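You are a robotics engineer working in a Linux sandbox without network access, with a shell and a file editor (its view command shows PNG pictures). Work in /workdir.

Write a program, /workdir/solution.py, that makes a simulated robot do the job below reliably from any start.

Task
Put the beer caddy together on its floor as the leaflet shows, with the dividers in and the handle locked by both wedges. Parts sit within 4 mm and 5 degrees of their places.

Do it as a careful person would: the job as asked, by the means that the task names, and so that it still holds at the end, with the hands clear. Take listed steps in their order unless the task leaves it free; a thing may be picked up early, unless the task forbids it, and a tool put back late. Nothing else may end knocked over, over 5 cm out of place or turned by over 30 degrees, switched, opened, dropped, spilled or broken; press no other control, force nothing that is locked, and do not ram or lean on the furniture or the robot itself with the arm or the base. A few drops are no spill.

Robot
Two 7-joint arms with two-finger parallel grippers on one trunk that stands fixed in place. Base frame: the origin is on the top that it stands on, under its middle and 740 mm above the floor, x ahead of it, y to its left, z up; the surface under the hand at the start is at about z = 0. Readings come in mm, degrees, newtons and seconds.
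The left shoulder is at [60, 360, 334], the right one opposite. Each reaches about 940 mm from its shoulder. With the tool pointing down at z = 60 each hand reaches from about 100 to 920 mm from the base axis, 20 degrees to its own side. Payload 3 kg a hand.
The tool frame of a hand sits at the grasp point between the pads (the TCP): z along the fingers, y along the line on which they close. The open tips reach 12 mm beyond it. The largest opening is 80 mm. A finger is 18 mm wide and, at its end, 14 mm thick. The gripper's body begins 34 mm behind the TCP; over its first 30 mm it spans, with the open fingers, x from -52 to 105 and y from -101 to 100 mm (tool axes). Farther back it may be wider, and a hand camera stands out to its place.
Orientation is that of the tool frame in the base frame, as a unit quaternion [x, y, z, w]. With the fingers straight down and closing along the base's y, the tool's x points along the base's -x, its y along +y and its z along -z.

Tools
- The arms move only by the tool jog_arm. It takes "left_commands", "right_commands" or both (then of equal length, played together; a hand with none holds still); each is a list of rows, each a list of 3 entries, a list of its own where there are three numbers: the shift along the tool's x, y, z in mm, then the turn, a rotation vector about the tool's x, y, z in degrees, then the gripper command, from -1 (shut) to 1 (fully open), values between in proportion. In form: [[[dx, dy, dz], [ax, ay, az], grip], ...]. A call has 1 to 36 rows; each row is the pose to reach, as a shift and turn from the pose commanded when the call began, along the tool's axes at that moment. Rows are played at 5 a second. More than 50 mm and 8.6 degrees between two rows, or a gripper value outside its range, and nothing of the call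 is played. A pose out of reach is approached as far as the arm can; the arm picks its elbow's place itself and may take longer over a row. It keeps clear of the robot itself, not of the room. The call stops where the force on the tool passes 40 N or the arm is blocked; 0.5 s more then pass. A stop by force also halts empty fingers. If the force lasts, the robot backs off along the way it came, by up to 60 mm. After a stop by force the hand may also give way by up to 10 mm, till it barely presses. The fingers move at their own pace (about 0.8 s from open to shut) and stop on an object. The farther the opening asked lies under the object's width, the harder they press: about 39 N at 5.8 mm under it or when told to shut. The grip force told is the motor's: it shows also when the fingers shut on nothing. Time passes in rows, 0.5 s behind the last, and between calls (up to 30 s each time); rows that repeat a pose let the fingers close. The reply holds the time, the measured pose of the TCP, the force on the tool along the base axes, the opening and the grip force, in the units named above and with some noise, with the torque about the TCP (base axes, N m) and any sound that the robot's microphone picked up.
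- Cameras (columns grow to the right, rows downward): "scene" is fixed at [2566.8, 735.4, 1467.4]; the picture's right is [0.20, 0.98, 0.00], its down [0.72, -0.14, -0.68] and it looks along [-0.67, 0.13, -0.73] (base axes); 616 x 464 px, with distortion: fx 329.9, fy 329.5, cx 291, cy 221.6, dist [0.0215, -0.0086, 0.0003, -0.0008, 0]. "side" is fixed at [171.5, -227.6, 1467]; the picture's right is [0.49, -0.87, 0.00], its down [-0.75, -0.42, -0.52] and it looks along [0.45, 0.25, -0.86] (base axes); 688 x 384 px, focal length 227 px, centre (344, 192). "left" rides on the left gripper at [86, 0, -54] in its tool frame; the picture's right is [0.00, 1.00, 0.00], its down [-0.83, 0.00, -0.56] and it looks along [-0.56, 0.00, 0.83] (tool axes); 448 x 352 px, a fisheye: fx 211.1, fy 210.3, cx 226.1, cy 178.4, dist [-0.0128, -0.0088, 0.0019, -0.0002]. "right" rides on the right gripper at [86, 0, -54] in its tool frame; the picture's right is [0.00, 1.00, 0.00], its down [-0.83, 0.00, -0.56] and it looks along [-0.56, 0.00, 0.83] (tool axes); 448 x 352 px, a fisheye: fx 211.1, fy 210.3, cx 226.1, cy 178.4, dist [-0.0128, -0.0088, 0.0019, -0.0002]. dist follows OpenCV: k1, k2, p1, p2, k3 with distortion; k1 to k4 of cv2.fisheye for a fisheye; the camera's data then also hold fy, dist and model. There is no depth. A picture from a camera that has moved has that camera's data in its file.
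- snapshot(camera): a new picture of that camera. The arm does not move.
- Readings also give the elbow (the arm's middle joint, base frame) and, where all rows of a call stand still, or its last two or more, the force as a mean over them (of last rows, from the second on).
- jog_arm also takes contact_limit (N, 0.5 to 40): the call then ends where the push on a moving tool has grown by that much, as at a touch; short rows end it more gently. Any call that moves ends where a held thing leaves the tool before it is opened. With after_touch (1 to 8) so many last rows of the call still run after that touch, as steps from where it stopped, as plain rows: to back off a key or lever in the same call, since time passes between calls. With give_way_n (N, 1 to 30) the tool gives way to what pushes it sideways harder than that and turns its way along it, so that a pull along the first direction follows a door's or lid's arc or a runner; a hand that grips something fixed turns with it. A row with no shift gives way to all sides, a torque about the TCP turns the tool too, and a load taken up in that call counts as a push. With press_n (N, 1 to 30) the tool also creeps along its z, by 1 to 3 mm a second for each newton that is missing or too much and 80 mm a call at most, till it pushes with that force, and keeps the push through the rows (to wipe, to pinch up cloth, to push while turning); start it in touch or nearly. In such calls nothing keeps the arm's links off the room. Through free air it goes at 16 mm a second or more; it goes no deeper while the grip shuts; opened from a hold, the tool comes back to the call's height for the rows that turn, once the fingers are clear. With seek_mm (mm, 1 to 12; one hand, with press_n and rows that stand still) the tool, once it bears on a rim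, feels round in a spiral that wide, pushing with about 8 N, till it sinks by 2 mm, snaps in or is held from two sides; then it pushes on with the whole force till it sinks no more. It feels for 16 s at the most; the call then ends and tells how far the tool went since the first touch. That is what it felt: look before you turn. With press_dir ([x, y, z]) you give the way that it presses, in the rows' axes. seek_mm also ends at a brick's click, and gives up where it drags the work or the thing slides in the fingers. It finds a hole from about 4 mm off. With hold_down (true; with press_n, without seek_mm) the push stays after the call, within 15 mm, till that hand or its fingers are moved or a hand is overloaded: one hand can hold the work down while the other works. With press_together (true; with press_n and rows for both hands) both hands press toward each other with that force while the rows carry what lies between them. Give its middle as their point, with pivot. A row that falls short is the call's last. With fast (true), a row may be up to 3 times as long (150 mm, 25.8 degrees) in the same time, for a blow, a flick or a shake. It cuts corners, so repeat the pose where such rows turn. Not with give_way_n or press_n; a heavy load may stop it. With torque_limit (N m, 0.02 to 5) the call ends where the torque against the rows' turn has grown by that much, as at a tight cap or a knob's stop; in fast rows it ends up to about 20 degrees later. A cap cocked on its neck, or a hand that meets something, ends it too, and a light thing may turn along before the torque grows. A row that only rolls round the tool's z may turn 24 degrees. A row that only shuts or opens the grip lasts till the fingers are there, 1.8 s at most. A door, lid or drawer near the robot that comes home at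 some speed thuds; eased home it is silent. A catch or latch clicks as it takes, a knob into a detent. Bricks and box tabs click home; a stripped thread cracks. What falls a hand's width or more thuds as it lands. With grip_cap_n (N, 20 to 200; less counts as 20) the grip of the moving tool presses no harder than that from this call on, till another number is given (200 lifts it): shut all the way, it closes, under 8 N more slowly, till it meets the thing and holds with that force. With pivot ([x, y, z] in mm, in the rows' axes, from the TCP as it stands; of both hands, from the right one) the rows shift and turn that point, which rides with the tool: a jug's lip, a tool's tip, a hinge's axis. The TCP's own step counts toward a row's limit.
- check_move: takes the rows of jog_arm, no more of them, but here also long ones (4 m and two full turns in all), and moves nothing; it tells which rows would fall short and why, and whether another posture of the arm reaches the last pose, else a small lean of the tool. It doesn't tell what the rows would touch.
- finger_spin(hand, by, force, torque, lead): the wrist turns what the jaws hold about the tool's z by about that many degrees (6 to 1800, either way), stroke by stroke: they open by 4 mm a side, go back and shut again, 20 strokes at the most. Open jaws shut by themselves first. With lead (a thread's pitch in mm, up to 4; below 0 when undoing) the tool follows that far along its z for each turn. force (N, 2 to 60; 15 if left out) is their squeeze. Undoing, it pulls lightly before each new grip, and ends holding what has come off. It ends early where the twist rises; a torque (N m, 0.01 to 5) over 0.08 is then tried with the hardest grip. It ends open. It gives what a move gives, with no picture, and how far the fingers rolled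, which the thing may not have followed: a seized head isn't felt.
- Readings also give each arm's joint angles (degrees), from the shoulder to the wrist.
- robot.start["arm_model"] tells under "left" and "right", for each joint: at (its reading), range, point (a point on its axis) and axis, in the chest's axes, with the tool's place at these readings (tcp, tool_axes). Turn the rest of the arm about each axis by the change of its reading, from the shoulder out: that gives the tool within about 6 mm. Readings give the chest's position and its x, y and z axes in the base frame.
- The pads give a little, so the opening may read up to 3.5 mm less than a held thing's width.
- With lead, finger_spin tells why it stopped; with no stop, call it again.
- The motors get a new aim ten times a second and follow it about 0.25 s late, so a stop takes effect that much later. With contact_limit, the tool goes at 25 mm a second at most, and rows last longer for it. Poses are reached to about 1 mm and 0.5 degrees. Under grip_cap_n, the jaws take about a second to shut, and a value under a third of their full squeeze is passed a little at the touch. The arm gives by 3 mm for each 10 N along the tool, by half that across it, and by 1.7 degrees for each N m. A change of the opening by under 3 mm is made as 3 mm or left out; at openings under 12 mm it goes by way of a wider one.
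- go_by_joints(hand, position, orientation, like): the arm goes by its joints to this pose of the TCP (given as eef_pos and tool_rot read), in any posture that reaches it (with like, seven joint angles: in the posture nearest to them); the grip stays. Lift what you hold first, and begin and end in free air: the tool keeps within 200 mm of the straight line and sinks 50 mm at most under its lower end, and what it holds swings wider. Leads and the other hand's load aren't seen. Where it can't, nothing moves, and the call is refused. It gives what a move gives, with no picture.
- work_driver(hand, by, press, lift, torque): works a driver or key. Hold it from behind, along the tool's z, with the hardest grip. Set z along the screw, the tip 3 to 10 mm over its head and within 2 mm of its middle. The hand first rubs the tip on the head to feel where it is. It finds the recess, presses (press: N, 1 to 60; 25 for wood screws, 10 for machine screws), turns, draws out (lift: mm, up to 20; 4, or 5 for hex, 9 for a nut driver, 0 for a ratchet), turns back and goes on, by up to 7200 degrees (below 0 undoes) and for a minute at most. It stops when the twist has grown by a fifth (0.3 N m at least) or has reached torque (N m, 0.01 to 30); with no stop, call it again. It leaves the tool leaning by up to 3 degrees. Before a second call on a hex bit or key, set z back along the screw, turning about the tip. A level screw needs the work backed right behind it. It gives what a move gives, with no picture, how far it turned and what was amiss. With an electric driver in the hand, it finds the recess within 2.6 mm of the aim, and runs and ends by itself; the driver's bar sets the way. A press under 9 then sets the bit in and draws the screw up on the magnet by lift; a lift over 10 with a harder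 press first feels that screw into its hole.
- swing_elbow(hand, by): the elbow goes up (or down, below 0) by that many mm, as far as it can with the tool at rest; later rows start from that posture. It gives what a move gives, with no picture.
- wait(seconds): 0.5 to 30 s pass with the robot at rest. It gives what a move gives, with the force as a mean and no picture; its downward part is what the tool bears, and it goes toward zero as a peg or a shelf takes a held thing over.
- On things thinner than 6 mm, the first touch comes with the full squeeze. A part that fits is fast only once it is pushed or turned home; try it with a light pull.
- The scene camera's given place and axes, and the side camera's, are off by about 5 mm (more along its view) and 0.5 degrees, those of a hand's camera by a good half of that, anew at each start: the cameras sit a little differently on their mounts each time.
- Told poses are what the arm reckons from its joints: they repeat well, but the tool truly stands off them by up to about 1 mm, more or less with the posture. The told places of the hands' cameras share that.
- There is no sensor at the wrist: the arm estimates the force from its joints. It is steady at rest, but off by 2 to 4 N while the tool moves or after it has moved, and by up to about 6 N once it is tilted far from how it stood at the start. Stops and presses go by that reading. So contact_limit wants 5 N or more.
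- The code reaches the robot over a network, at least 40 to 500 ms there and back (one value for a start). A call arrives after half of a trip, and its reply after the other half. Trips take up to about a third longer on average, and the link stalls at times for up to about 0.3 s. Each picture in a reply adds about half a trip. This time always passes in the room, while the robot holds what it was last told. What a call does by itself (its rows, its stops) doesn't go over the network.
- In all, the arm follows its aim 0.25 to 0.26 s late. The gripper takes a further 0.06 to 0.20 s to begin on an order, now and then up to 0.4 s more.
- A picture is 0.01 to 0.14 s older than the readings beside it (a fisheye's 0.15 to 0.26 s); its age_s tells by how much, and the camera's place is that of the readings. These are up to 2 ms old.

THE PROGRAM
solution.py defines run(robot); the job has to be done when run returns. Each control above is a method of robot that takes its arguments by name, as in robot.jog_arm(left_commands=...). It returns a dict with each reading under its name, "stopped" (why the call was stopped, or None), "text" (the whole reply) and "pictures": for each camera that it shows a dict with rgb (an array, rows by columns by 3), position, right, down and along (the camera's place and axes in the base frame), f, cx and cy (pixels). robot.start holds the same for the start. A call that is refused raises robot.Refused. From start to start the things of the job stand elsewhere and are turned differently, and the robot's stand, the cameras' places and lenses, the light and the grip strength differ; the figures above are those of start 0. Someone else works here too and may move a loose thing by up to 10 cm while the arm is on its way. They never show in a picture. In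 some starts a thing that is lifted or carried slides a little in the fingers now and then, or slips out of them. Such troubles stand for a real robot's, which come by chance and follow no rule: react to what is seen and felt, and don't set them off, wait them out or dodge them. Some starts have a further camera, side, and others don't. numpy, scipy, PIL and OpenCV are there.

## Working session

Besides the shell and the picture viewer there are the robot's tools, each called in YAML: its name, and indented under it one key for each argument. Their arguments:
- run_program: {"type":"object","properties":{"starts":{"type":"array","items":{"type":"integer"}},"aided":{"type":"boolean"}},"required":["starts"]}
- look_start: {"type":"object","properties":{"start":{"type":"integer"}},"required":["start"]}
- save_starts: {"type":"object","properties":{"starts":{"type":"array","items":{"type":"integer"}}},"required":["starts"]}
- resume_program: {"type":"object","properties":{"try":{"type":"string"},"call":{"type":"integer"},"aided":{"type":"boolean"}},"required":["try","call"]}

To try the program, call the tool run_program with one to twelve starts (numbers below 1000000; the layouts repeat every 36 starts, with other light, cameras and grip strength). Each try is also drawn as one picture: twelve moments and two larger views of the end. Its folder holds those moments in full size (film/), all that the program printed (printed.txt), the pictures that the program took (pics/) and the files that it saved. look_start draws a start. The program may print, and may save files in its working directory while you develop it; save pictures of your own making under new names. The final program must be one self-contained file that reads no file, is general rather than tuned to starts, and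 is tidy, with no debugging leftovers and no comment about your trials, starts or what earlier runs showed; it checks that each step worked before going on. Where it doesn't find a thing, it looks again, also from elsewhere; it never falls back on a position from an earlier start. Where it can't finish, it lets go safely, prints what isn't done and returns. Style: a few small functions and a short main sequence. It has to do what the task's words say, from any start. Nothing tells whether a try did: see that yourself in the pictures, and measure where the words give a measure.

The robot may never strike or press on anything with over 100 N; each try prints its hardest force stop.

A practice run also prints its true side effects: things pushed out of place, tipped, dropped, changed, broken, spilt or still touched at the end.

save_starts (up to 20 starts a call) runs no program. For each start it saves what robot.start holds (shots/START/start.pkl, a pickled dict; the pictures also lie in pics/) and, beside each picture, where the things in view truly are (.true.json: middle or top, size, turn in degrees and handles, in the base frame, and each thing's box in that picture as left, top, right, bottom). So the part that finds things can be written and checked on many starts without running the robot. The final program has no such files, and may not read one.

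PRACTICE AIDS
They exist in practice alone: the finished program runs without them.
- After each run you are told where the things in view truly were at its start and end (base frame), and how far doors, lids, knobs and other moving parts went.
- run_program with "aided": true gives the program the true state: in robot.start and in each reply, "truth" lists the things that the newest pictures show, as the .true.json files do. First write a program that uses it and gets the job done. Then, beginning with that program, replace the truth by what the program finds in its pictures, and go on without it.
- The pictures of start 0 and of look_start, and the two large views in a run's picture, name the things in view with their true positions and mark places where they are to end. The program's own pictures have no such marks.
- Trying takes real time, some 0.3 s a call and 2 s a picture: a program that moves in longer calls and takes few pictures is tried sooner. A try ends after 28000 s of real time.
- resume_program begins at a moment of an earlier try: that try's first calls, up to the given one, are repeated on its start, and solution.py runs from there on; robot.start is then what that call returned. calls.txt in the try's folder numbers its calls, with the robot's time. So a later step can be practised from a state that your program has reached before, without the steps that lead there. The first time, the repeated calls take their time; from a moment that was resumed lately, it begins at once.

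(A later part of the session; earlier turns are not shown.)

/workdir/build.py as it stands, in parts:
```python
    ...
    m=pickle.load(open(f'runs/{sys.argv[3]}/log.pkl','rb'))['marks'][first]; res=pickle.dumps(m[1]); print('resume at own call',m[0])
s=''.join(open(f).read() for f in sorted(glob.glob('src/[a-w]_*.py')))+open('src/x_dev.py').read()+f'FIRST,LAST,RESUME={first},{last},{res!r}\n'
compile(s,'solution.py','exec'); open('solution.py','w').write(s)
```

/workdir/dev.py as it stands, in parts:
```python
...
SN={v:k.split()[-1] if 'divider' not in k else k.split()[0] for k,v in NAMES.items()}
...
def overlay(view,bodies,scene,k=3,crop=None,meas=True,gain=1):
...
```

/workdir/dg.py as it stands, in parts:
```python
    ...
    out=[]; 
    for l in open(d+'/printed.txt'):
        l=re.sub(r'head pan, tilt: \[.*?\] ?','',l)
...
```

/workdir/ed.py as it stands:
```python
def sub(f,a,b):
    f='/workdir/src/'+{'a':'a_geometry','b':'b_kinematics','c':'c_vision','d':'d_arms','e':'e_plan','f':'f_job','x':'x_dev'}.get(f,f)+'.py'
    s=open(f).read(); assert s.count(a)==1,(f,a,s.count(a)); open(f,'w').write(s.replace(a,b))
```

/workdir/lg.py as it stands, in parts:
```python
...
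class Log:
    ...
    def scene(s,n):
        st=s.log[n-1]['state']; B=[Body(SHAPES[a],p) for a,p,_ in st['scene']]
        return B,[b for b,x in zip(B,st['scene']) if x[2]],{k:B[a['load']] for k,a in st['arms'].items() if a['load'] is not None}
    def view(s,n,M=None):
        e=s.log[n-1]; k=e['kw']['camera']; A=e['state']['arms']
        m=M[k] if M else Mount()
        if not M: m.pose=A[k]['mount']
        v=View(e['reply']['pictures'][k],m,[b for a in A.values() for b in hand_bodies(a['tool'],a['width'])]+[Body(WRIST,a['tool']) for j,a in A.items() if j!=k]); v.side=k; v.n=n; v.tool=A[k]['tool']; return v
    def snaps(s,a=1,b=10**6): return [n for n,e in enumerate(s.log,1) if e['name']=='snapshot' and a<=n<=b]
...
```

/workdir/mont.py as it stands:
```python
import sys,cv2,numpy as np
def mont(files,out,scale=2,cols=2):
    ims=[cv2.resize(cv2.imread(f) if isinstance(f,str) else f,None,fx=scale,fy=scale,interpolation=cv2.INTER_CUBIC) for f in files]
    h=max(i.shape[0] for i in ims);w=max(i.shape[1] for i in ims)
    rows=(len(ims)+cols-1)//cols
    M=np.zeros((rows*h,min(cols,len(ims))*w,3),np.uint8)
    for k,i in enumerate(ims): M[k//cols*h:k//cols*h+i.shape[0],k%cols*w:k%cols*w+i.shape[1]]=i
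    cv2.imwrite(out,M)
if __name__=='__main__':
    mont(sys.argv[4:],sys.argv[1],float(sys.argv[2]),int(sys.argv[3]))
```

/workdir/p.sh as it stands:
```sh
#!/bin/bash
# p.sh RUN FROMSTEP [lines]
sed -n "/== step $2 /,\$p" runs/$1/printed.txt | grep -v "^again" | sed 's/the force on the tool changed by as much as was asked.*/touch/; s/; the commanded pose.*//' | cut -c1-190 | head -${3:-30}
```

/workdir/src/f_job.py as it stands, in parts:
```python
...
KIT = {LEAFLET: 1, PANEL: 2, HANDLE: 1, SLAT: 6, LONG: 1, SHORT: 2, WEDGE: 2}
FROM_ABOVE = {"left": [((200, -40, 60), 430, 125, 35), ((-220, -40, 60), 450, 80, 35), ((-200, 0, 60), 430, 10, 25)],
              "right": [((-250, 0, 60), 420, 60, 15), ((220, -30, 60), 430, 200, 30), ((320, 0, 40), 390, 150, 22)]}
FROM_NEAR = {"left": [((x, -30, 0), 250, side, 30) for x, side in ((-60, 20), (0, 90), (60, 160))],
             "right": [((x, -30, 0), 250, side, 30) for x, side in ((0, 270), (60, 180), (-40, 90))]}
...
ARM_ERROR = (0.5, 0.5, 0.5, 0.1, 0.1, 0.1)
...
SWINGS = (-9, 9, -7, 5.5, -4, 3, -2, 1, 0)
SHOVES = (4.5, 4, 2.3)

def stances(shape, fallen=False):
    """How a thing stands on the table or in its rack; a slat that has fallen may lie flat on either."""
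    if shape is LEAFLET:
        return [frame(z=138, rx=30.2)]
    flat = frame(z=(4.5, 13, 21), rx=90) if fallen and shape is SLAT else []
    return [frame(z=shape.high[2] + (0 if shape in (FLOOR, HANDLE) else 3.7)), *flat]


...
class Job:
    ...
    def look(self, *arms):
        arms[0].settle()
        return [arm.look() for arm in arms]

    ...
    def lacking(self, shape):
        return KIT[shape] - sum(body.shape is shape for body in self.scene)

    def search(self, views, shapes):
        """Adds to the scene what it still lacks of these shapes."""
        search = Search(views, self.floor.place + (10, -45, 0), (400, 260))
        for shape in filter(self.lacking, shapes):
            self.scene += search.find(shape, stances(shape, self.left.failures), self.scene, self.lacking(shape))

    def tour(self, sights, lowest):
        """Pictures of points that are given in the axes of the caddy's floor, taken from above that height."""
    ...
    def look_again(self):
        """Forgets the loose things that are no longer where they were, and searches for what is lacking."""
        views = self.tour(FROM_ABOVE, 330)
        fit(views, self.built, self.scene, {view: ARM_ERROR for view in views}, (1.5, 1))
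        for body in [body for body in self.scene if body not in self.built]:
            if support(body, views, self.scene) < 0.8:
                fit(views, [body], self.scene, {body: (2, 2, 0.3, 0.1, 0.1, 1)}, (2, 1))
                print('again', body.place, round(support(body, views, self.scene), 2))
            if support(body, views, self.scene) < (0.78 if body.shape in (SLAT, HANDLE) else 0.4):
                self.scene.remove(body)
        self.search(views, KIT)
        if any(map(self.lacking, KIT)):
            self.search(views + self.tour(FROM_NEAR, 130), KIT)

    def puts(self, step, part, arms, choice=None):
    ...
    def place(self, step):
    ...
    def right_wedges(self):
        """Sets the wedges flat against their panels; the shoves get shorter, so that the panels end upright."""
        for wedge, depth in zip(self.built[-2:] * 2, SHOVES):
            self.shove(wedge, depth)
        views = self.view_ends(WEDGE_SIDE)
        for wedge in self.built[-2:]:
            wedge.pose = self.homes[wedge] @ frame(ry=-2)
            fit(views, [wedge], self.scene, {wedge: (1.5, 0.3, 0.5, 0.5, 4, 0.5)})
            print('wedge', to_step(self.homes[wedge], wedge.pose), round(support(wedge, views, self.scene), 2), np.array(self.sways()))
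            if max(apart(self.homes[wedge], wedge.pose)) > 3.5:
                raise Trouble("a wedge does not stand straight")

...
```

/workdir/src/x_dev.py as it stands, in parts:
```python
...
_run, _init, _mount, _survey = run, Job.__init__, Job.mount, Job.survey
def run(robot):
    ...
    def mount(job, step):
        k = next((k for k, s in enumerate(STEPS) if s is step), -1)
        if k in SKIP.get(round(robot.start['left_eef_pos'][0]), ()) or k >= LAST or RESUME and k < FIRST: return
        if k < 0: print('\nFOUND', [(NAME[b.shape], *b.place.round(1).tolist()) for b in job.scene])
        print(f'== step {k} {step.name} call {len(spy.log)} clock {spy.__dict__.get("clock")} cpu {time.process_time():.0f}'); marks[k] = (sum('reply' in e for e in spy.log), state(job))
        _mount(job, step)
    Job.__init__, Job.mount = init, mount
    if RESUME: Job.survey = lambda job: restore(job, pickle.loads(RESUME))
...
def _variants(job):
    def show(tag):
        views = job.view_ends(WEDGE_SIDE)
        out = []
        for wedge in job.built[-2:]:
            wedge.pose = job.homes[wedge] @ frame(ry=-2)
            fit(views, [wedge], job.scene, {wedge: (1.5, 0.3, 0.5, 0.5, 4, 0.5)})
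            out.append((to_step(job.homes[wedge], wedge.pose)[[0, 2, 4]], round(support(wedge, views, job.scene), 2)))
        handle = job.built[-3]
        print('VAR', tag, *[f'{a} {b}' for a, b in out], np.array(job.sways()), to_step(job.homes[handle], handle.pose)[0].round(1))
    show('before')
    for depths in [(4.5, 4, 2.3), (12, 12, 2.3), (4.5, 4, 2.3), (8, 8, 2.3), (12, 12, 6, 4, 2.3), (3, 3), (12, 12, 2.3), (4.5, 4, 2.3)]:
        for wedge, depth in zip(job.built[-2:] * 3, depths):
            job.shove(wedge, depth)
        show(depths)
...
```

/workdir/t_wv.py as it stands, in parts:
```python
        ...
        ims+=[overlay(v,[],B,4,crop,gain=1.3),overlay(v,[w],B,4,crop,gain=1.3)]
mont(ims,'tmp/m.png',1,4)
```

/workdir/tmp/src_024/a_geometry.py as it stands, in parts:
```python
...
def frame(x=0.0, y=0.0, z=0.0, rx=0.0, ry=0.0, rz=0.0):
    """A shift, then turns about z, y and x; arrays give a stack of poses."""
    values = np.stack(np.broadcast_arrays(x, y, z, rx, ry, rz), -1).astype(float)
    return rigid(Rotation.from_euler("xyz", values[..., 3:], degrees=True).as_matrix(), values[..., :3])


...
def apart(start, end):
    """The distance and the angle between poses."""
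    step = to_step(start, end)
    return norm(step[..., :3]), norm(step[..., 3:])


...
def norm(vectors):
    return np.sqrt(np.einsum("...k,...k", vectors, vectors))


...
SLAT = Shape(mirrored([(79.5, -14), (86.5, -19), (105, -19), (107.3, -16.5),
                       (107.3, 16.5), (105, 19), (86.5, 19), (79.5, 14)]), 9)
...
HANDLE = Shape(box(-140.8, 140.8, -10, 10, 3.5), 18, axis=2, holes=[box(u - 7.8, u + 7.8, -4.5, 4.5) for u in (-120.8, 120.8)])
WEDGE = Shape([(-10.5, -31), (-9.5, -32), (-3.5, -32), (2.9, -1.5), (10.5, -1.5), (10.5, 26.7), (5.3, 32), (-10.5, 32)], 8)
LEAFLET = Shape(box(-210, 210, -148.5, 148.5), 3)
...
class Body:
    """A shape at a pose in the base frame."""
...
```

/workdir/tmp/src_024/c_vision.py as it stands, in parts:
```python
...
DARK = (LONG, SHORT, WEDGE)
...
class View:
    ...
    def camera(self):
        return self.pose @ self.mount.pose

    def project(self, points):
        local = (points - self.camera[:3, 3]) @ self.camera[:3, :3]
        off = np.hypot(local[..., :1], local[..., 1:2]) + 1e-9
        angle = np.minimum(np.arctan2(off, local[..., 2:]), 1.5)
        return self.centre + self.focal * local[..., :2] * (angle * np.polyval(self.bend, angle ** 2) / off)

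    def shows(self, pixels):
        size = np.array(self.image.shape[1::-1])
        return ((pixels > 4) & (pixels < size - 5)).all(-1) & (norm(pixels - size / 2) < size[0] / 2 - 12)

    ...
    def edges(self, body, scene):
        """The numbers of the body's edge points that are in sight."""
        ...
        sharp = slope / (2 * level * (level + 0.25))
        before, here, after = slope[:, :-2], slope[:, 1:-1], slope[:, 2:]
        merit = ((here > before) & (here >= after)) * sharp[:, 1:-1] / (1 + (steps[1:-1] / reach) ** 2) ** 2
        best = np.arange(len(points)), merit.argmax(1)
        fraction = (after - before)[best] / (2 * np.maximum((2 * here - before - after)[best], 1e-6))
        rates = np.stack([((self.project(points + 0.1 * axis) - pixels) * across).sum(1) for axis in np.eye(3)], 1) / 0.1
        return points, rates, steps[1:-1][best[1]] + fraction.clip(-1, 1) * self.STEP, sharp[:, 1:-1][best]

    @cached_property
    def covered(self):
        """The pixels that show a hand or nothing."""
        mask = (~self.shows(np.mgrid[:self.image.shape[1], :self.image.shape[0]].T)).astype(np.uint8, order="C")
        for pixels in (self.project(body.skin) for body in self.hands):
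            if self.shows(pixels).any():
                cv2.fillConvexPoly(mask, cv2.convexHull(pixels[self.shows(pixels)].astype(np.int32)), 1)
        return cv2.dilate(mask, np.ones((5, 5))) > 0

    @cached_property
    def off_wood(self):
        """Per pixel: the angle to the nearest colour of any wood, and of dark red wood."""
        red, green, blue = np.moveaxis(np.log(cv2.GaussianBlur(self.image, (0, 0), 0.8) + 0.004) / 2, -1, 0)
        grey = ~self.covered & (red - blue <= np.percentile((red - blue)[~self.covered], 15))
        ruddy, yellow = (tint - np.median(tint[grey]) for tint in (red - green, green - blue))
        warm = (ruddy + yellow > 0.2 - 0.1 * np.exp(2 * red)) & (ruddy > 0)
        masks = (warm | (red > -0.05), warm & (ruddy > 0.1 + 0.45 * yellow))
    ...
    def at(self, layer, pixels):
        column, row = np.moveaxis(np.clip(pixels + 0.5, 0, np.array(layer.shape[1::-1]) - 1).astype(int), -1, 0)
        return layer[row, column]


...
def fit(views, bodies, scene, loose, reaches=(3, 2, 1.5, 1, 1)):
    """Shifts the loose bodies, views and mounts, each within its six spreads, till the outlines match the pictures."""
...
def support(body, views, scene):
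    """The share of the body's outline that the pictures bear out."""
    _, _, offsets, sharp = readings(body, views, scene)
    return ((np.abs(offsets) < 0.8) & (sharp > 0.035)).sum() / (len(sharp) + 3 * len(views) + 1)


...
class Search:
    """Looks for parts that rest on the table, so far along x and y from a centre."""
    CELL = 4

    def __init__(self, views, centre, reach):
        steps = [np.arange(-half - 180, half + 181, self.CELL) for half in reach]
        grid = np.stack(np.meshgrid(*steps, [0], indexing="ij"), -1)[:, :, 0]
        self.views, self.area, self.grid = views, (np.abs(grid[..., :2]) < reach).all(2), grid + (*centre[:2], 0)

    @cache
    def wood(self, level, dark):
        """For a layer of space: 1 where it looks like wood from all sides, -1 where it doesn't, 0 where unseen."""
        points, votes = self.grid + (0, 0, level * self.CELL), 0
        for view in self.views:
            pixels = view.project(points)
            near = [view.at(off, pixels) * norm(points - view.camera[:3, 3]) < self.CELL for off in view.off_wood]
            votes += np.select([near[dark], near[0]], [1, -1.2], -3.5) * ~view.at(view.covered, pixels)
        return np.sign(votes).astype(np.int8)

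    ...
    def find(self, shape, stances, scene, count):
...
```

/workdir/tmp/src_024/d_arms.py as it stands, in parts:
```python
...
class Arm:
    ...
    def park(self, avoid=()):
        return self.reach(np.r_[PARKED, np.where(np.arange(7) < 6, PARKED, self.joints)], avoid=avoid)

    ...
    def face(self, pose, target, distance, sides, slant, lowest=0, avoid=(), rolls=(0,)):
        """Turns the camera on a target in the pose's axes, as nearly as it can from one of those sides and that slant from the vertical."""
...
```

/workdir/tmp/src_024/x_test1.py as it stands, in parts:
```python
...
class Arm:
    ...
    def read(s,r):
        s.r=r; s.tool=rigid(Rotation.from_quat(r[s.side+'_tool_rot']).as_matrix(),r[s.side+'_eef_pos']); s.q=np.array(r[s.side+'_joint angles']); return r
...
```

```bash
cd /workdir && ./p.sh 025_start46 6 30 | cut -c1-220; ./p.sh 025_start46 8 50 | cut -c1-220;  ./p.sh 025_start46 9 30 | cut -c1-220
```

```text
== step 6 slat call 371 clock 621.4 cpu 129
[0.59, 0.57] [0.6, 0.59, 0.59] pick left [ 781.5 -110.5   23.6] moved [ 0.0 -0.9 -0.1 -0.0  0.0 -0.0]
width 8.6 force [-6.9  2.8  2.7]
in hand 0.71 [ 3.4  0.3 -0.8  0.0 -0.2 -0.0] 0.37
width 8.6 force [-1.4 -3.4 -1.2]
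[0.59, 0.58, 0.56] in hand 0.75 [0.2 1.5 1.3 0.1 0.1 0.1] 0.1
[0.72, 0.72, 0.68] in hand 0.71 [-0.1  0.3  0.0 -0.0  0.0  0.0] 0.01
stop [ 0.0  0.0 88.0] nudge [0.0 0.0 0.0] True [ 0.2 -0.2 -0.3] lag 0.1 sway [2.2 0.6] off [-0.2  0.7  0.0  0.1 -0.0  0.3]
[0.71, 0.69, 0.68] in hand 0.65 [-0.1 -0.4 -0.2  0.0 -0.3  0.0] -0.0
stop [ 0.0  0.0 51.0] nudge [0.0 0.0 0.0] True [ 0.1 -0.5  1.3] lag 0.2 sway [2.2 1.1] off [-0.1  0.1 -0.4  0.1 -0.3  0.2]
[0.56, 0.43, 0.42] in hand 0.58 [-0.7 -0.4 -0.0  0.0  5.5 -0.0] 0.48
stop [ 0.0  0.0 34.0] nudge [0.0 0.0 0.0] True [-0.3 -2.7  4.4] lag 11.7 sway [5.0 0.6] off [-0.6  0.4  1.1  0.1  5.7  0.0]
[0.55, 0.36, 0.36] in hand 0.48 [-0.1 -0.2  0.1 -0.0  0.2  0.0] 0.03
stop [ 0.0  0.0 34.0] nudge [0.0 0.0 0.0] True [-0.8 -0.5  0.4] lag 0.5 sway [5.0 0.6] off [ 0.1  0.3 -0.1  0.1  0.3  0.1]
TROUBLE the part does not go in
[0.69, 0.68, 0.62] in hand 0.71 [-0.1  0.7  1.0 -0.0  0.4 -0.0] 0.14
[0.67, 0.6, 0.57] in hand 0.71 [-0.1  0.0 -0.9 -0.0 -0.1  0.0] 0.05
stop [ 0.0  0.0 88.0] nudge [0.0 0.0 0.0] True [-0.5 -1.5  0.2] lag -0.2 sway [-0.6 -1.7] off [-0.2  0.0 -0.6  0.2 -0.2  0.2]
[0.59, 0.59, 0.58] in hand 0.67 [-0.0 -0.1 -0.1  0.0 -0.0  0.0] -0.0
stop [ 0.0  0.0 51.0] nudge [0.0 0.0 0.0] True [-0.1 -0.8 -0.5] lag 0.1 sway [ 0.6 -1.1] off [-0.1 -0.0 -0.4  0.2 -0.3  0.1]
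[0.7, 0.58, 0.56] in hand 0.77 [-1.3 -0.4  0.3  0.0 -0.2 -0.0] 0.23
stop [ 0.0  0.0 34.0] nudge [0.0 0.0 0.0] True [ 0.0 -0.7 -0.3] lag 1.4 sway [ 2.8 -1.1] off [-1.4  0.2  0.6  0.2 -0.4  0.1]
[0.66, 0.48, 0.39] in hand 0.67 [-0.0 -0.1  0.1  0.0 -0.0 -0.0] 0.0
stop [ 0.0  0.0 -0.5] nudge [0.0 0.0 0.0] True [0.3 0.5 0.7] lag 0.6 sway [ 0.6 -1.1] off [-0.1  0.1  0.6  0.1  0.0  0.0]
placed [-0.1 -0.0  0.4  0.5  0.2  0.0] 0.69 [ 0.0 -1.1]
== step 7 slat call 461 clock 769.3 cpu 160
[0.84, 0.84] [] pick right [ 819.3 -110.6   23.9] moved [-0.0 -1.0  0.0  0.1  0.0  0.2]
width 8.6 force [ 0.4 -0.3 -0.5]
in hand 0.84 [-2.4 -2.2 -1.9 -0.0  0.2 -0.0] 0.13
width 8.6 force [ 4.3  1.5 -0.3]
== step 8 long divider call 517 clock 863.3 cpu 173
[0.22, 0.22] [0.78, 0.74, 0.72] pick left [ 228.5 -119.3   51.1] moved [  -1.1    2.8    0.2    0.1    0.4 -179.2]
width 4.7 force [0.3 1.2 0.3]
  #526 stopped in row 9 (left hand): the held thing left the tool
TROUBLE the part slipped out of the fingers
[0.17, 0.15, 0.11] [0.19, 0.15, 0.15] [0.45, 0.44] [0.66, 0.64, 0.48] pick right [ 229.5 -121.2   50.9] moved [ 0.3 -6.4 -0.2  0.4 -0.0  0.4]
width 4.7 force [0.2 0.5 0.2]
in hand 0.8 [ 1.6 -0.9  2.2 -0.0 -0.4  0.0] 0.36
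  #595 stopped in row 10 (right hand): touch
in hand 0.73 [-0.5 -0.6  0.3  0.0  0.1 -0.1] -0.02
stop [  0.0   0.0 130.0] nudge [0.0 0.0 0.0] False [-0.1 -2.2 -1.6] lag 5.8 sway [6.1 0.6] off [ 0.0  1.9  5.4 -0.4  0.2 -0.3]
[0.65, 0.55, 0.51] in hand 0.64 [-0.2  0.2 -0.1 -0.0  0.2  0.0] 0.0
stop [  0.0   0.0 130.0] nudge [0.0 0.0 0.0] True [-1.2 -3.3  0.8] lag 2.0 sway [6.1 0.0] off [-1.0 -0.7  1.0 -1.1  0.6 -0.1]
  #607 stopped in row 1 (right hand): touch
[0.7, 0.69, 0.59] in hand 0.7 [ 0.2 -0.1  0.2 -0.0 -0.0 -0.0] 0.0
stop [ 0.0  0.0 14.0] nudge [0.0 0.0 0.0] False [-1.2 -3.1 -2.1] lag 116.7 sway [5.5 0.0] off [ -4.5  -0.1 112.8  -0.3  -2.2  -0.2]
  #613 stopped in row 2 (right hand): touch
[0.64, 0.54, 0.52] in hand 0.66 [-0.1  0.3 -0.2 -0.0 -0.0  0.0] -0.0
stop [ 0.0  0.0 14.0] nudge [0.0 0.0 0.0] False [ 0.0 -0.4 -0.5] lag 112.5 sway [6.1 0.0] off [ -5.0  -0.5 108.9  -0.4  -2.1  -0.1]
  #619 stopped in row 2 (right hand): touch
[0.64, 0.56, 0.53] in hand 0.66 [ 0.1 -0.0  0.0 -0.0 -0.1  0.0] -0.0
stop [ 0.0  0.0 14.0] nudge [0.0 0.5 0.0] False [-0.8 -2.0 -2.1] lag 110.1 sway [6.1 0.0] off [ -4.8  -0.0 106.2  -0.1  -2.3  -0.1]
  #625 stopped in row 2 (right hand): touch
[0.65, 0.51, 0.5] in hand 0.65 [-0.2 -0.3 -0.1  0.0  0.0  0.0] 0.0
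stop [ 0.0  0.0 14.0] nudge [ 0.0 -0.5  0.0] False [-1.4 -2.5 -2.1] lag 108.3 sway [6.1 0.0] off [ -4.7  -1.1 105.1  -0.2  -1.9  -0.1]
in hand 0.76 [ 0.4  0.7 -0.1  0.0  0.3  0.0] 0.14
stop [ 0.0  0.0 14.0] nudge [0.5 0.0 0.0] True [-0.2 -0.1 -0.3] lag 0.3 sway [ 5.0 -0.6] off [ 0.6 -0.2 -0.3 -0.2  0.3 -0.1]
[0.57, 0.53, 0.52] in hand 0.69 [ 0.3 -0.0 -0.1  0.0  0.1  0.0] 0.06
stop [2.8 0.0 5.5] nudge [0.0 0.0 0.0] True [-0.7 -1.2  0.2] lag 0.8 sway [ 5.0 -0.6] off [-0.6 -0.6  0.2 -0.1  0.4  0.0]
[0.65, 0.61, 0.6] in hand 0.7 [-0.0 -0.2 -0.2  0.0 -0.0 -0.0] -0.0
stop [ 0.8  0.0 -0.5] nudge [0.0 0.0 0.0] True [-1.1  0.5  3.4] lag 0.8 sway [ 4.4 -0.6] off [-0.5 -0.2  0.4  0.2  0.2  0.0]
placed [-0.4 -0.1  0.0  0.3  0.1  0.0] 0.64 [4.4 0.6]
== step 9 short divider call 651 clock 1132.8 cpu 258
[0.54, 0.51] [0.75, 0.71, 0.51] pick right [ 874.1 -130.7   48.6] moved [ -0.4   1.7  -0.5  -0.0   0.4 179.1]
width 6.5 force [-7.3 -0.6  0.8]
[0.63, 0.61, 0.58] in hand 0.63 [ -3.5   1.1 -13.8  -0.0   3.1  -0.0] 0.34
[0.59, 0.51, 0.49] in hand 0.62 [ 0.9  0.1 -0.7  0.0  1.0  0.0] 0.11
[0.5, 0.48, 0.47] in hand 0.53 [-0.0 -0.2  0.0 -0.0 -0.1 -0.0] -0.01
stop [  0.0   0.0 120.0] nudge [0.0 0.0 0.0] True [-0.4 -0.4 -0.2] lag -0.4 sway [1.7 2.8] off [-0.2 -0.1 -0.5 -0.0 -0.1 -0.1]
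  #677 stopped in row 7 (right hand): touch
[0.57, 0.55, 0.54] in hand 0.51 [-0.2  0.2 -0.0  0.0  0.0  0.0] -0.06
stop [ 0.0  0.0 92.0] nudge [0.0 0.0 0.0] False [-0.2 -0.1  1.4] lag 17.2 sway [1.7 3.3] off [-0.2 -0.3 17.2 -0.0  0.0 -0.2]
  #683 stopped in row 6 (right hand): touch
[0.55, 0.55, 0.53] in hand 0.55 [-0.2  0.0  0.0  0.0  0.0 -0.0] -0.1
stop [ 0.0  0.0 92.0] nudge [0.0 0.0 0.0] False [0.0 0.1 0.0] lag 17.2 sway [1.1 3.3] off [-0.1 -0.4 17.1  0.0  0.0 -0.2]
[0.46, 0.39, 0.35] in hand 0.44 [-0.1 -0.4  0.4 -0.0  0.0 -0.0] 0.05
stop [ 0.0  0.0 92.0] nudge [0.0 0.5 0.0] True [ 0.3 -0.3  0.4] lag 0.0 sway [0.6 3.3] off [ 0.8  0.2 -0.1 -0.0 -0.1 -0.1]
[0.58, 0.56, 0.47] in hand 0.54 [-0.1 -0.0 -0.2 -0.0 -0.1 -0.0] 0.06
stop [ 0.0  0.0 75.0] nudge [0.0 0.0 0.0] True [0.3 0.7 0.4] lag 0.1 sway [0.0 2.8] off [ 0.6 -0.2  0.1 -0.0 -0.0 -0.1]
[0.53, 0.46, 0.44] in hand 0.54 [ 0.0 -0.9 -0.2  0.0 -0.2  0.0] 0.06
== step 9 short divider call 651 clock 1132.8 cpu 258
[0.54, 0.51] [0.75, 0.71, 0.51] pick right [ 874.1 -130.7   48.6] moved [ -0.4   1.7  -0.5  -0.0   0.4 179.1]
width 6.5 force [-7.3 -0.6  0.8]
[0.63, 0.61, 0.58] in hand 0.63 [ -3.5   1.1 -13.8  -0.0   3.1  -0.0] 0.34
[0.59, 0.51, 0.49] in hand 0.62 [ 0.9  0.1 -0.7  0.0  1.0  0.0] 0.11
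[0.5, 0.48, 0.47] in hand 0.53 [-0.0 -0.2  0.0 -0.0 -0.1 -0.0] -0.01
stop [  0.0   0.0 120.0] nudge [0.0 0.0 0.0] True [-0.4 -0.4 -0.2] lag -0.4 sway [1.7 2.8] off [-0.2 -0.1 -0.5 -0.0 -0.1 -0.1]
  #677 stopped in row 7 (right hand): touch
[0.57, 0.55, 0.54] in hand 0.51 [-0.2  0.2 -0.0  0.0  0.0  0.0] -0.06
stop [ 0.0  0.0 92.0] nudge [0.0 0.0 0.0] False [-0.2 -0.1  1.4] lag 17.2 sway [1.7 3.3] off [-0.2 -0.3 17.2 -0.0  0.0 -0.2]
  #683 stopped in row 6 (right hand): touch
[0.55, 0.55, 0.53] in hand 0.55 [-0.2  0.0  0.0  0.0  0.0 -0.0] -0.1
stop [ 0.0  0.0 92.0] nudge [0.0 0.0 0.0] False [0.0 0.1 0.0] lag 17.2 sway [1.1 3.3] off [-0.1 -0.4 17.1  0.0  0.0 -0.2]
[0.46, 0.39, 0.35] in hand 0.44 [-0.1 -0.4  0.4 -0.0  0.0 -0.0] 0.05
stop [ 0.0  0.0 92.0] nudge [0.0 0.5 0.0] True [ 0.3 -0.3  0.4] lag 0.0 sway [0.6 3.3] off [ 0.8  0.2 -0.1 -0.0 -0.1 -0.1]
[0.58, 0.56, 0.47] in hand 0.54 [-0.1 -0.0 -0.2 -0.0 -0.1 -0.0] 0.06
stop [ 0.0  0.0 75.0] nudge [0.0 0.0 0.0] True [0.3 0.7 0.4] lag 0.1 sway [0.0 2.8] off [ 0.6 -0.2  0.1 -0.0 -0.0 -0.1]
[0.53, 0.46, 0.44] in hand 0.54 [ 0.0 -0.9 -0.2  0.0 -0.2  0.0] 0.06
stop [ 0.0  0.0 34.0] nudge [0.0 0.0 0.0] True [-0.8  1.3 -0.7] lag -0.2 sway [3.3 3.3] off [ 0.5 -0.7 -0.4  0.0 -0.2 -0.1]
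placed [ 0.6  0.3  1.6 -0.3 -0.3 -0.0] 0.68 [-1.1  3.3]
== step 10 short divider call 708 clock 1220.3 cpu 284
[0.78, 0.67] [] pick right [ 920.4 -130.6   48.4] moved [ -0.2   2.3  -0.7  -0.1  -0.2 179.9]
width 16.9 force [-8.4 -0.3  3.2]
in hand 0.71 [-1.6 -1.9  0.8 -0.0  2.4 -0.1] 0.29
width 4.7 force [1.8 1.9 4.7]
[0.53, 0.45, 0.32] in hand 0.56 [ 0.3  1.5 -0.5  0.1  0.7  0.5] 0.2
[0.65, 0.56, 0.48] in hand 0.64 [-0.2 -0.5  0.0  0.0  0.0  0.0] 0.07
stop [  0.0   0.0 120.0] nudge [0.0 0.0 0.0] True [-0.3  1.5  2.8] lag 0.4 sway [-2.2  1.1] off [-0.5 -0.4  0.2 -0.1  0.2 -0.1]
[0.59, 0.37, 0.34] in hand 0.64 [-0.3 -0.2 -0.5  0.0  0.9 -0.0] 0.17
stop [ 0.0  0.0 92.0] nudge [0.0 0.0 0.0] True [-0.5  0.9  2.6] lag 0.5 sway [-2.2  1.1] off [ 0.1 -0.4 -0.9 -0.1  1.2 -0.1]
```

```bash
cd /workdir && cat dev.py | head -60; python - <<'E'
from lg import *
L=Log('025_start46')
for n in L.snaps(520,590)+L.snaps(884,1000): print(n,L.log[n-1]['kw']['camera'],L.log[n-1]['where'][-4:-2],end='; ')
E
```

```text
import glob,pickle,time,sys
for f in sorted(glob.glob('/workdir/src/[a-w]_*.py')): exec(compile(open(f).read(),f,'exec'))
from mont import mont
np.set_printoptions(suppress=True,precision=2,linewidth=190)
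NAMES={'end panel':PANEL,'side slat':SLAT,'short divider':SHORT,'walnut wedge':WEDGE,'long divider':LONG,'handle bar':HANDLE,'caddy floor':FLOOR,'caddy leaflet':LEAFLET}
SN={v:k.split()[-1] if 'divider' not in k else k.split()[0] for k,v in NAMES.items()}
def true_bodies(truth):
    out=[]
    for t in truth:
        sh=NAMES[t['name']]; yaw=t['yaw']
        if sh is PANEL: yaw-=90
        if sh in(FLOOR,LEAFLET): yaw-=180
        out.append(Body(sh,frame(*t['centre'],rz=yaw)@(frame(y=24,z=4,rx=30.4) if sh is LEAFLET else np.eye(4))))
    return out
def survey(s):
    d=pickle.load(open(f'/workdir/runs/008_start{s}/survey.pkl','rb'))
    M={'left':Mount(),'right':Mount()}
    V=[View(v['pic'],M[v['side']],hand_bodies(v['tool'],80)) for v in d['views']]
    for v,w in zip(V,d['views']): v.side=w['side']; v.tool=w['tool']
    return V,M,true_bodies(d['truth'])
def overlay(view,bodies,scene,k=3,crop=None,meas=True,gain=1):
    im=cv2.resize((np.sqrt(view.image[...,::-1])*255*gain).clip(0,255).astype(np.uint8),None,fx=k,fy=k,interpolation=cv2.INTER_CUBIC)
    P=lambda p:tuple(np.round(((p+.5)*k-.5)*16).astype(int))
    for b in bodies:
        i=view.edges(b,scene)
        if not len(i): continue
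        pts,_,off,sh=view.measure(b,i,1)
        px,ac=view.crossings(pts,turned(b.pose,b.shape.along[i]))
        for p,a,o,s in zip(px,ac,off,sh):
            t=a[::-1]*(1,-1)*1.3
            cv2.line(im,P(p-t),P(p+t),(0,255,0) if abs(o)<.5 and s>.03 else (255,128,0) if s<=.03 else (0,0,255),1,cv2.LINE_AA,4)
    if crop: im=im[crop[1]*k:crop[3]*k,crop[0]*k:crop[2]*k]
    return im
522 left ['place', 'pick']; 536 left ['look_again', 'tour']; 539 left ['look_again', 'tour']; 542 left ['look_again', 'tour']; 546 right ['look_again', 'tour']; 549 right ['look_again', 'tour']; 552 right ['look_again', 'tour']; 556 left ['look_again', 'tour']; 560 left ['look_again', 'tour']; 564 left ['look_again', 'tour']; 568 right ['look_again', 'tour']; 572 right ['look_again', 'tour']; 576 right ['look_again', 'tour']; 583 right ['place', 'pick']; 888 left ['view_ends', 'watch']; 889 right ['view_ends', 'watch']; 904 left ['view_ends', 'watch']; 905 right ['view_ends', 'watch']; 914 left ['look_again', 'tour']; 917 left ['look_again', 'tour']; 920 left ['look_again', 'tour']; 924 right ['look_again', 'tour']; 927 right ['look_again', 'tour']; 930 right ['look_again', 'tour']; 934 left ['look_again', 'tour']; 938 left ['look_again', 'tour']; 942 left ['look_again', 'tour']; 946 right ['look_again', 'tour']; 950 right ['look_again', 'tour']; 954 right ['look_again', 'tour']; 961 left ['view_ends', 'watch']; 962 right ['view_ends', 'watch']; 978 left ['view_ends', 'watch']; 979 right ['view_ends', 'watch']; 989 left ['look_again', 'tour']; 992 left ['look_again', 'tour']; 995 left ['look_again', 'tour']; 999 right ['look_again', 'tour']; 
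```

```bash
cd /workdir && cat > t_la.py <<'E'
from lg import *
L=Log('025_start46'); ns=L.snaps(914,954)
V=[L.view(n) for n in ns]; B,built,_=L.scene(ns[0]); w=Body(WEDGE,frame(730,-285,35.8))
fit(V,built,B,{v:ARM_ERROR for v in V},(1.5,1))
ims=[]
for v in V:
    im=overlay(v,[],B,1); c=v.project(w.place).astype(int); cv2.circle(im,tuple(c.tolist()),22,(0,255,0),1)
    S=22; c=c.clip(S,(448-S,352-S)); im[:132,:132]=overlay(v,[w],B,3,(c[0]-S,c[1]-S,c[0]+S,c[1]+S),gain=1.5)
    ims.append(im); print(v.n,len(v.edges(w,B)),round(support(w,[v],B),2),round(norm(v.camera[:3,3]-w.place)))
mont(ims,'tmp/m.png',1,3)
E
python t_la.py
```

```text
914 10 0.0 492
917 0 0.0 627
920 27 0.45 518
924 0 0.0 533
927 32 0.42 424
930 3 0.0 442
934 0 0.0 403
938 0 0.0 443
942 0 0.0 469
946 40 0.73 245
950 42 0.65 392
954 0 0.0 408
```

View /workdir/tmp/m.png

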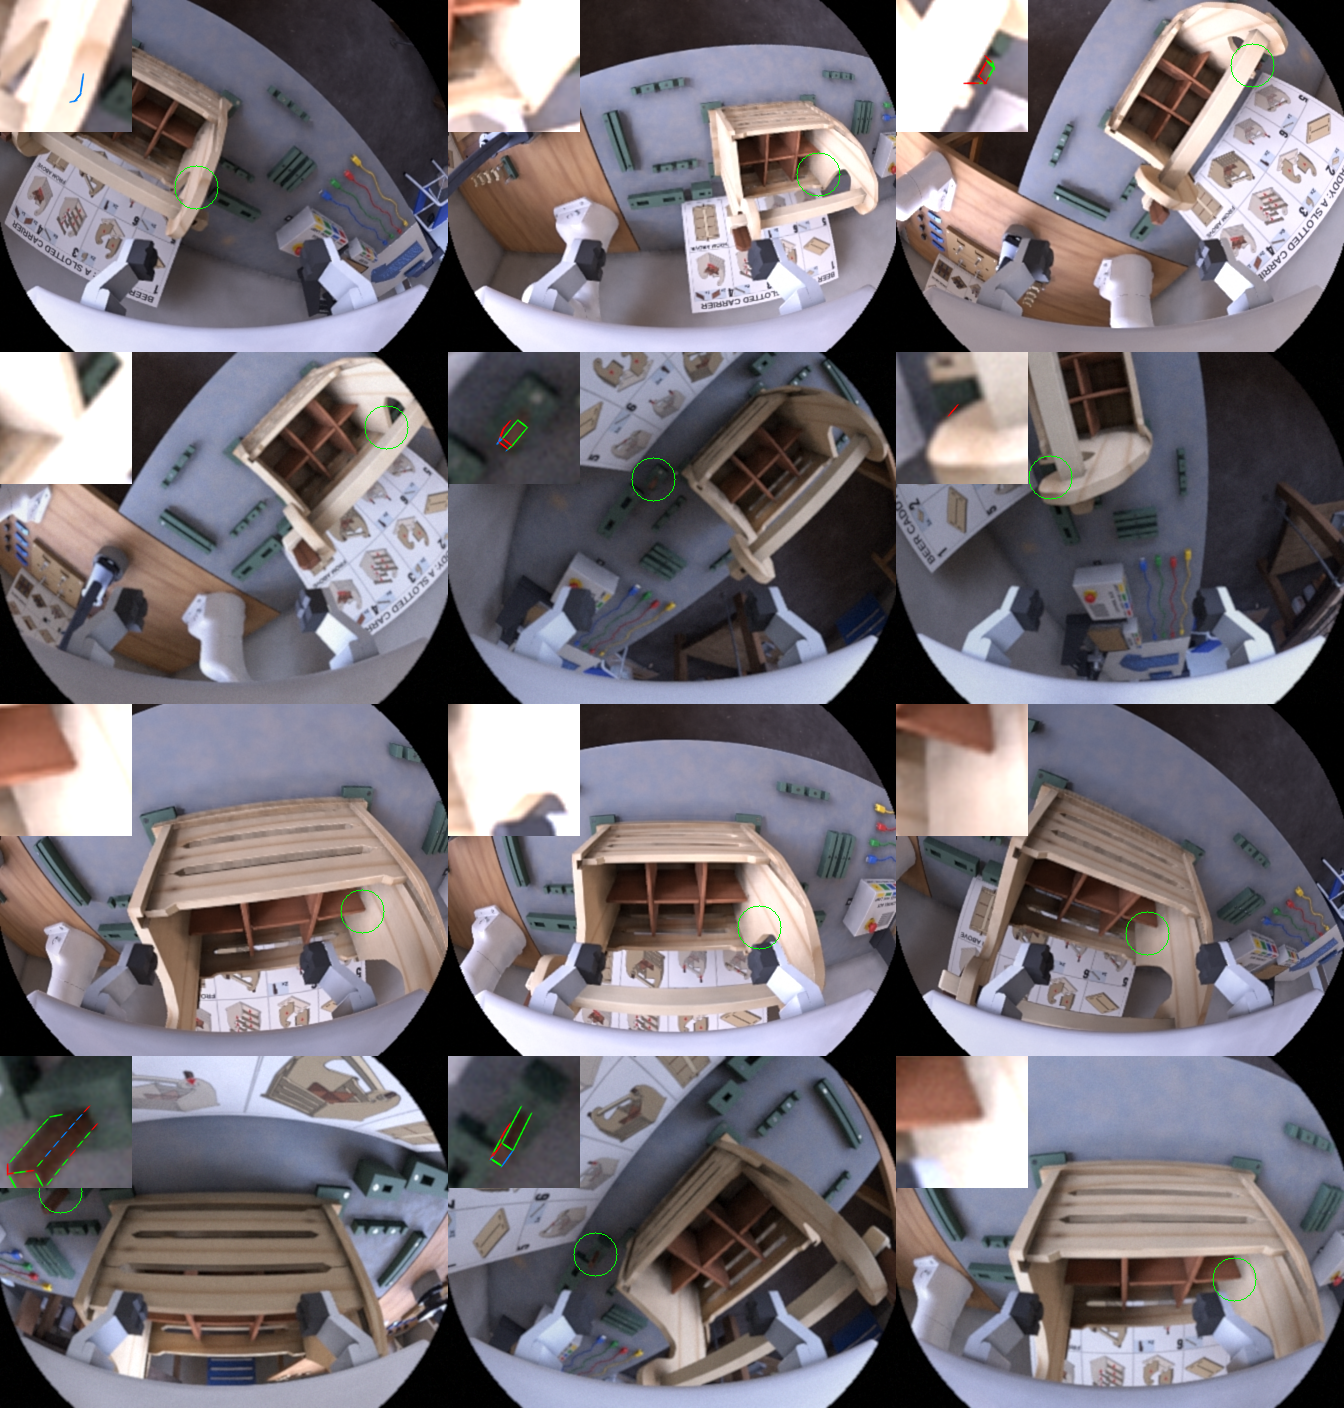

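```bash
cd /workdir && cp -r src tmp/src_025 && python - <<'E'
from ed import sub
sub('c','''    @cached_property
    def covered(self):
        """The pixels that show a hand or nothing."""
        mask = (~self.shows(np.mgrid[:self.image.shape[1], :self.image.shape[0]].T)).astype(np.uint8, order="C")
        for pixels in (self.project(body.skin) for body in self.hands):
            if self.shows(pixels).any():
                cv2.fillConvexPoly(mask, cv2.convexHull(pixels[self.shows(pixels)].astype(np.int32)), 1)
        return cv2.dilate(mask, np.ones((5, 5))) > 0
''','''    def taken_by(self, bodies):
        """The pixels that show one of the bodies or nothing."""
        mask = (~self.shows(np.mgrid[:self.image.shape[1], :self.image.shape[0]].T)).astype(np.uint8, order="C")
        for pixels in (self.project(body.skin) for body in bodies):
            if self.shows(pixels).any():
                cv2.fillConvexPoly(mask, cv2.convexHull(pixels[self.shows(pixels)].astype(np.int32)), 1)
        return cv2.dilate(mask, np.ones((5, 5))) > 0

    @cached_property
    def covered(self):
        return self.taken_by(self.hands)
''')
sub('c','''    """Looks for parts that rest on the table, so far along x and y from a centre."""
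    CELL = 4

    def __init__(self, views, centre, reach):
''','''    """Looks for parts that rest on the table, so far along x and y from a centre, past bodies that are in the way."""
    CELL = 4

    def __init__(self, views, centre, reach, in_the_way=()):
        self.blind = {view: view.covered | view.taken_by(in_the_way) for view in views}
''')
sub('c',"-3.5) * ~view.at(view.covered, pixels)","-3.5) * ~view.at(self.blind[view], pixels)")
sub('f',"(10, -45, 0), (400, 260))","(10, -45, 0), (400, 260), self.built[1:])")
E
cat > t_la2.py <<'E'
from lg import *
import io,contextlib,itertools
for d in sorted(glob.glob('runs/'+sys.argv[1])):
    if 'again' not in open(d+'/printed.txt').read(): continue
    L=Log(d[5:]); ns=[n for n in L.snaps() if 'look_again' in L.log[n-1]['where']]
    tours=[]
    for n in ns:
        if tours and n-tours[-1][-1]<9: tours[-1].append(n)
        else: tours.append([n])
    for t in tours[:2]:
        B,built,_=L.scene(t[0]); loose=[b for b in B if b not in built and b.shape is not LEAFLET and b.place[2]<160]
        if d.endswith('025_start46') and t[0]>900: loose.append(Body(WEDGE,frame(730,-285,35.8)))
        if not loose: continue
        for use in ([t[:6],t] if len(t)>6 else [t]):
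            V=[L.view(n) for n in use]; fit(V,built,B,{v:ARM_ERROR for v in V},(1.5,1)); res=[]
            for screens in ((),built[1:]):
                t0=time.time(); scene=built+[b for b in B if b.shape is LEAFLET]; S=Search(V,built[0].place+(10,-45,0),(400,260),screens); found=[]
                with contextlib.redirect_stdout(io.StringIO()):
                    for sh in KIT:
                        k=sum(b.shape is sh for b in loose)
                        if k: found+=S.find(sh,stances(sh,1),scene+found,k)
                miss=[SN[b.shape]+str(int(b.place[0])) for b in loose if not any(f.shape is b.shape and norm(f.place-b.place)<9 for f in found)]
                extra=[SN[f.shape]+str(f.place.astype(int).tolist()) for f in found if not any(f.shape is b.shape and norm(f.place-b.place)<9 for b in loose)]
                res.append(f'miss {miss} extra {extra} {time.time()-t0:.0f}s')
            print(d[5:],t[0],len(use),'built',len(built),' | '.join(res),'sup',[(SN[b.shape][0],round(float(support(b,V,B)),2)) for b in loose if b.shape in DARK],flush=True)
E
timeout 560 python t_la2.py '02[1-5]*' | tr -d "'"
```

```text
021_start23 325 6 built 6 miss [wedge730, wedge389] extra [] 97s | miss [wedge730, wedge389] extra [] 59s sup [(l, 0.68), (s, 0.8), (s, 0.68), (w, 0.59), (w, 0.64)]
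021_start23 630 6 built 11 miss [short923, wedge730, wedge390] extra [] 18s | miss [short923, wedge730] extra [] 13s sup [(s, 0.04), (w, 0.49), (w, 0.62)]
021_start23 630 12 built 11 miss [short923, wedge730, wedge390] extra [] 23s | miss [short923, wedge390] extra [] 14s sup [(s, 0.05), (w, 0.56), (w, 0.61)]
021_start35 333 6 built 6 miss [slat781, wedge730] extra [slat[800, -110, 36]] 12s | miss [] extra [] 8s sup [(l, 0.69), (s, 0.78), (s, 0.57), (w, 0.66), (w, 0.72)]
021_start35 370 6 built 6 miss [slat781, slat819, wedge731, wedge390] extra [slat[804, -108, 28], slat[821, -110, 11], wedge[936, -72, 35]] 11s | miss [slat781, slat819, wedge731] extra [slat[800, -109, 36], slat[810, -108, 31], wedge[936, -72, 35]] 11s sup [(l, 0.66), (s, 0.84), (s, 0.71), (w, 0.7), (w, 0.76)]
022_start39 66 6 built 1 miss [bar582] extra [bar[540, -39, 8]] 30s | miss [bar582] extra [bar[540, -39, 8]] 30s sup [(l, 0.65), (s, 0.87), (s, 0.83), (w, 0.75), (w, 0.7)]
022_start40 587 6 built 11 miss [short920, wedge729, wedge389] extra [short[926, -138, 48]] 5s | miss [short920, wedge729] extra [short[926, -138, 48]] 4s sup [(s, 0.14), (w, 0.46), (w, 0.64)]
023_start45 64 6 built 1 miss [bar573] extra [bar[527, 13, 9]] 29s | miss [bar573] extra [bar[527, 13, 9]] 26s sup [(l, 0.65), (s, 0.84), (s, 0.75), (w, 0.6), (w, 0.62)]
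023_start46 754 6 built 13 miss [wedge389, wedge730] extra [] 2s | miss [wedge389, wedge730] extra [] 1s sup [(w, 0.54), (w, 0.4)]
023_start46 754 12 built 13 miss [wedge730] extra [] 5s | miss [wedge730] extra [] 4s sup [(w, 0.5), (w, 0.41)]
023_start46 872 6 built 13 miss [wedge389] extra [] 2s | miss [] extra [] 1s sup [(w, 0.57)]
023_start46 872 12 built 13 miss [] extra [] 4s | miss [] extra [] 2s sup [(w, 0.5)]
025_start46 536 6 built 9 miss [wedge389, wedge730] extra [] 9s | miss [wedge730] extra [] 11s sup [(l, 0.36), (s, 0.72), (s, 0.76), (w, 0.6), (w, 0.39)]
025_start46 536 12 built 9 miss [short921, wedge389, wedge730] extra [short[226, -91, 48]] 17s | miss [short921, wedge389, wedge730] extra [short[226, -91, 48]] 13s sup [(l, 0.42), (s, 0.66), (s, 0.75), (w, 0.58), (w, 0.44)]
025_start46 914 6 built 14 miss [wedge730] extra [] 3s | miss [wedge730] extra [] 2s sup [(w, 0.32)]
025_start46 914 12 built 14 miss [wedge730] extra [] 6s | miss [wedge730] extra [] 4s sup [(w, 0.48)]
```

```bash
cd /workdir && python - <<'E'
from ed import sub
sub('f','SHOVES = (4.5, 4, 2.3)','SHOVES = (12, 12, 2.3)')
sub('f','''        """Forgets the loose things that are no longer where they were, and searches for what is lacking."""
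        views = self.tour(FROM_ABOVE, 330)
''','''        """Searches for the loose things that are not clearly where they were; one that turns up nowhere else may have stayed."""
        views, doubts = self.tour(FROM_ABOVE, 330), {}
''')
sub('f','''            if support(body, views, self.scene) < (0.78 if body.shape in (SLAT, HANDLE) else 0.4):
                self.scene.remove(body)
        self.search(views, KIT)
        if any(map(self.lacking, KIT)):
            self.search(views + self.tour(FROM_NEAR, 130), KIT)
''','''            doubts[body] = (0.78 if body.shape in (SLAT, HANDLE) else 0.4) - support(body, views, self.scene)
            if doubts[body] > 0:
                self.scene.remove(body)
        self.search(views, KIT)
        if any(map(self.lacking, KIT)):
            self.search(views + self.tour(FROM_NEAR, 130), KIT)
        for body in sorted(doubts, key=doubts.get):
            if 0 < doubts[body] < 0.2 and self.lacking(body.shape):
                self.scene.append(body)
''')
sub('f','''            if max(apart(self.homes[wedge], wedge.pose)) > 3.5:''','''            if max(apart(self.homes[wedge], wedge.pose)) > 3 + self.left.failures / 4:''')
sub('x','''[(4.5, 4, 2.3), (12, 12, 2.3), (4.5, 4, 2.3), (8, 8, 2.3), (12, 12, 6, 4, 2.3), (3, 3), (12, 12, 2.3), (4.5, 4, 2.3)]''','''[(12, 12, 2.3), (13.5, 13.5, 2.3), (12, 12, 2.3), (10, 13.5, 2.3), (12, 12, 1.5)]''')
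sub('x','''        _mount(job, step)
''','''        if k == 12: candidates(job)
        _mount(job, step)
''')
s=open('src/x_dev.py').read()+'''def candidates(job):
    C = {'left': [((-200,-60,30),260,80,35), ((-180,-110,30),220,130,35), ((210,-50,30),260,100,40), ((180,-110,30),220,70,40), ((0,170,0),300,90,20)],
         'right': [((-180,-110,30),220,340,30), ((-180,-110,30),220,90,20), ((-180,-110,30),220,230,30), ((180,-110,30),220,200,30), ((180,-110,30),220,270,30), ((180,-110,30),220,90,20), ((300,30,30),260,150,25)]}
    for arm in job.arms:
        for k, sight in enumerate(C[arm.side]):
            ok = arm.face(job.floor.pose, *sight, 130)
            if ok: job.look(arm)
            print('CAND', arm.side, k, ok, len(arm.robot.log))
        arm.park()
    job.tour(FROM_ABOVE, 330)
'''
open('src/x_dev.py','w').write(s)
E
python build.py 0 14
```

```text
(no output)
```

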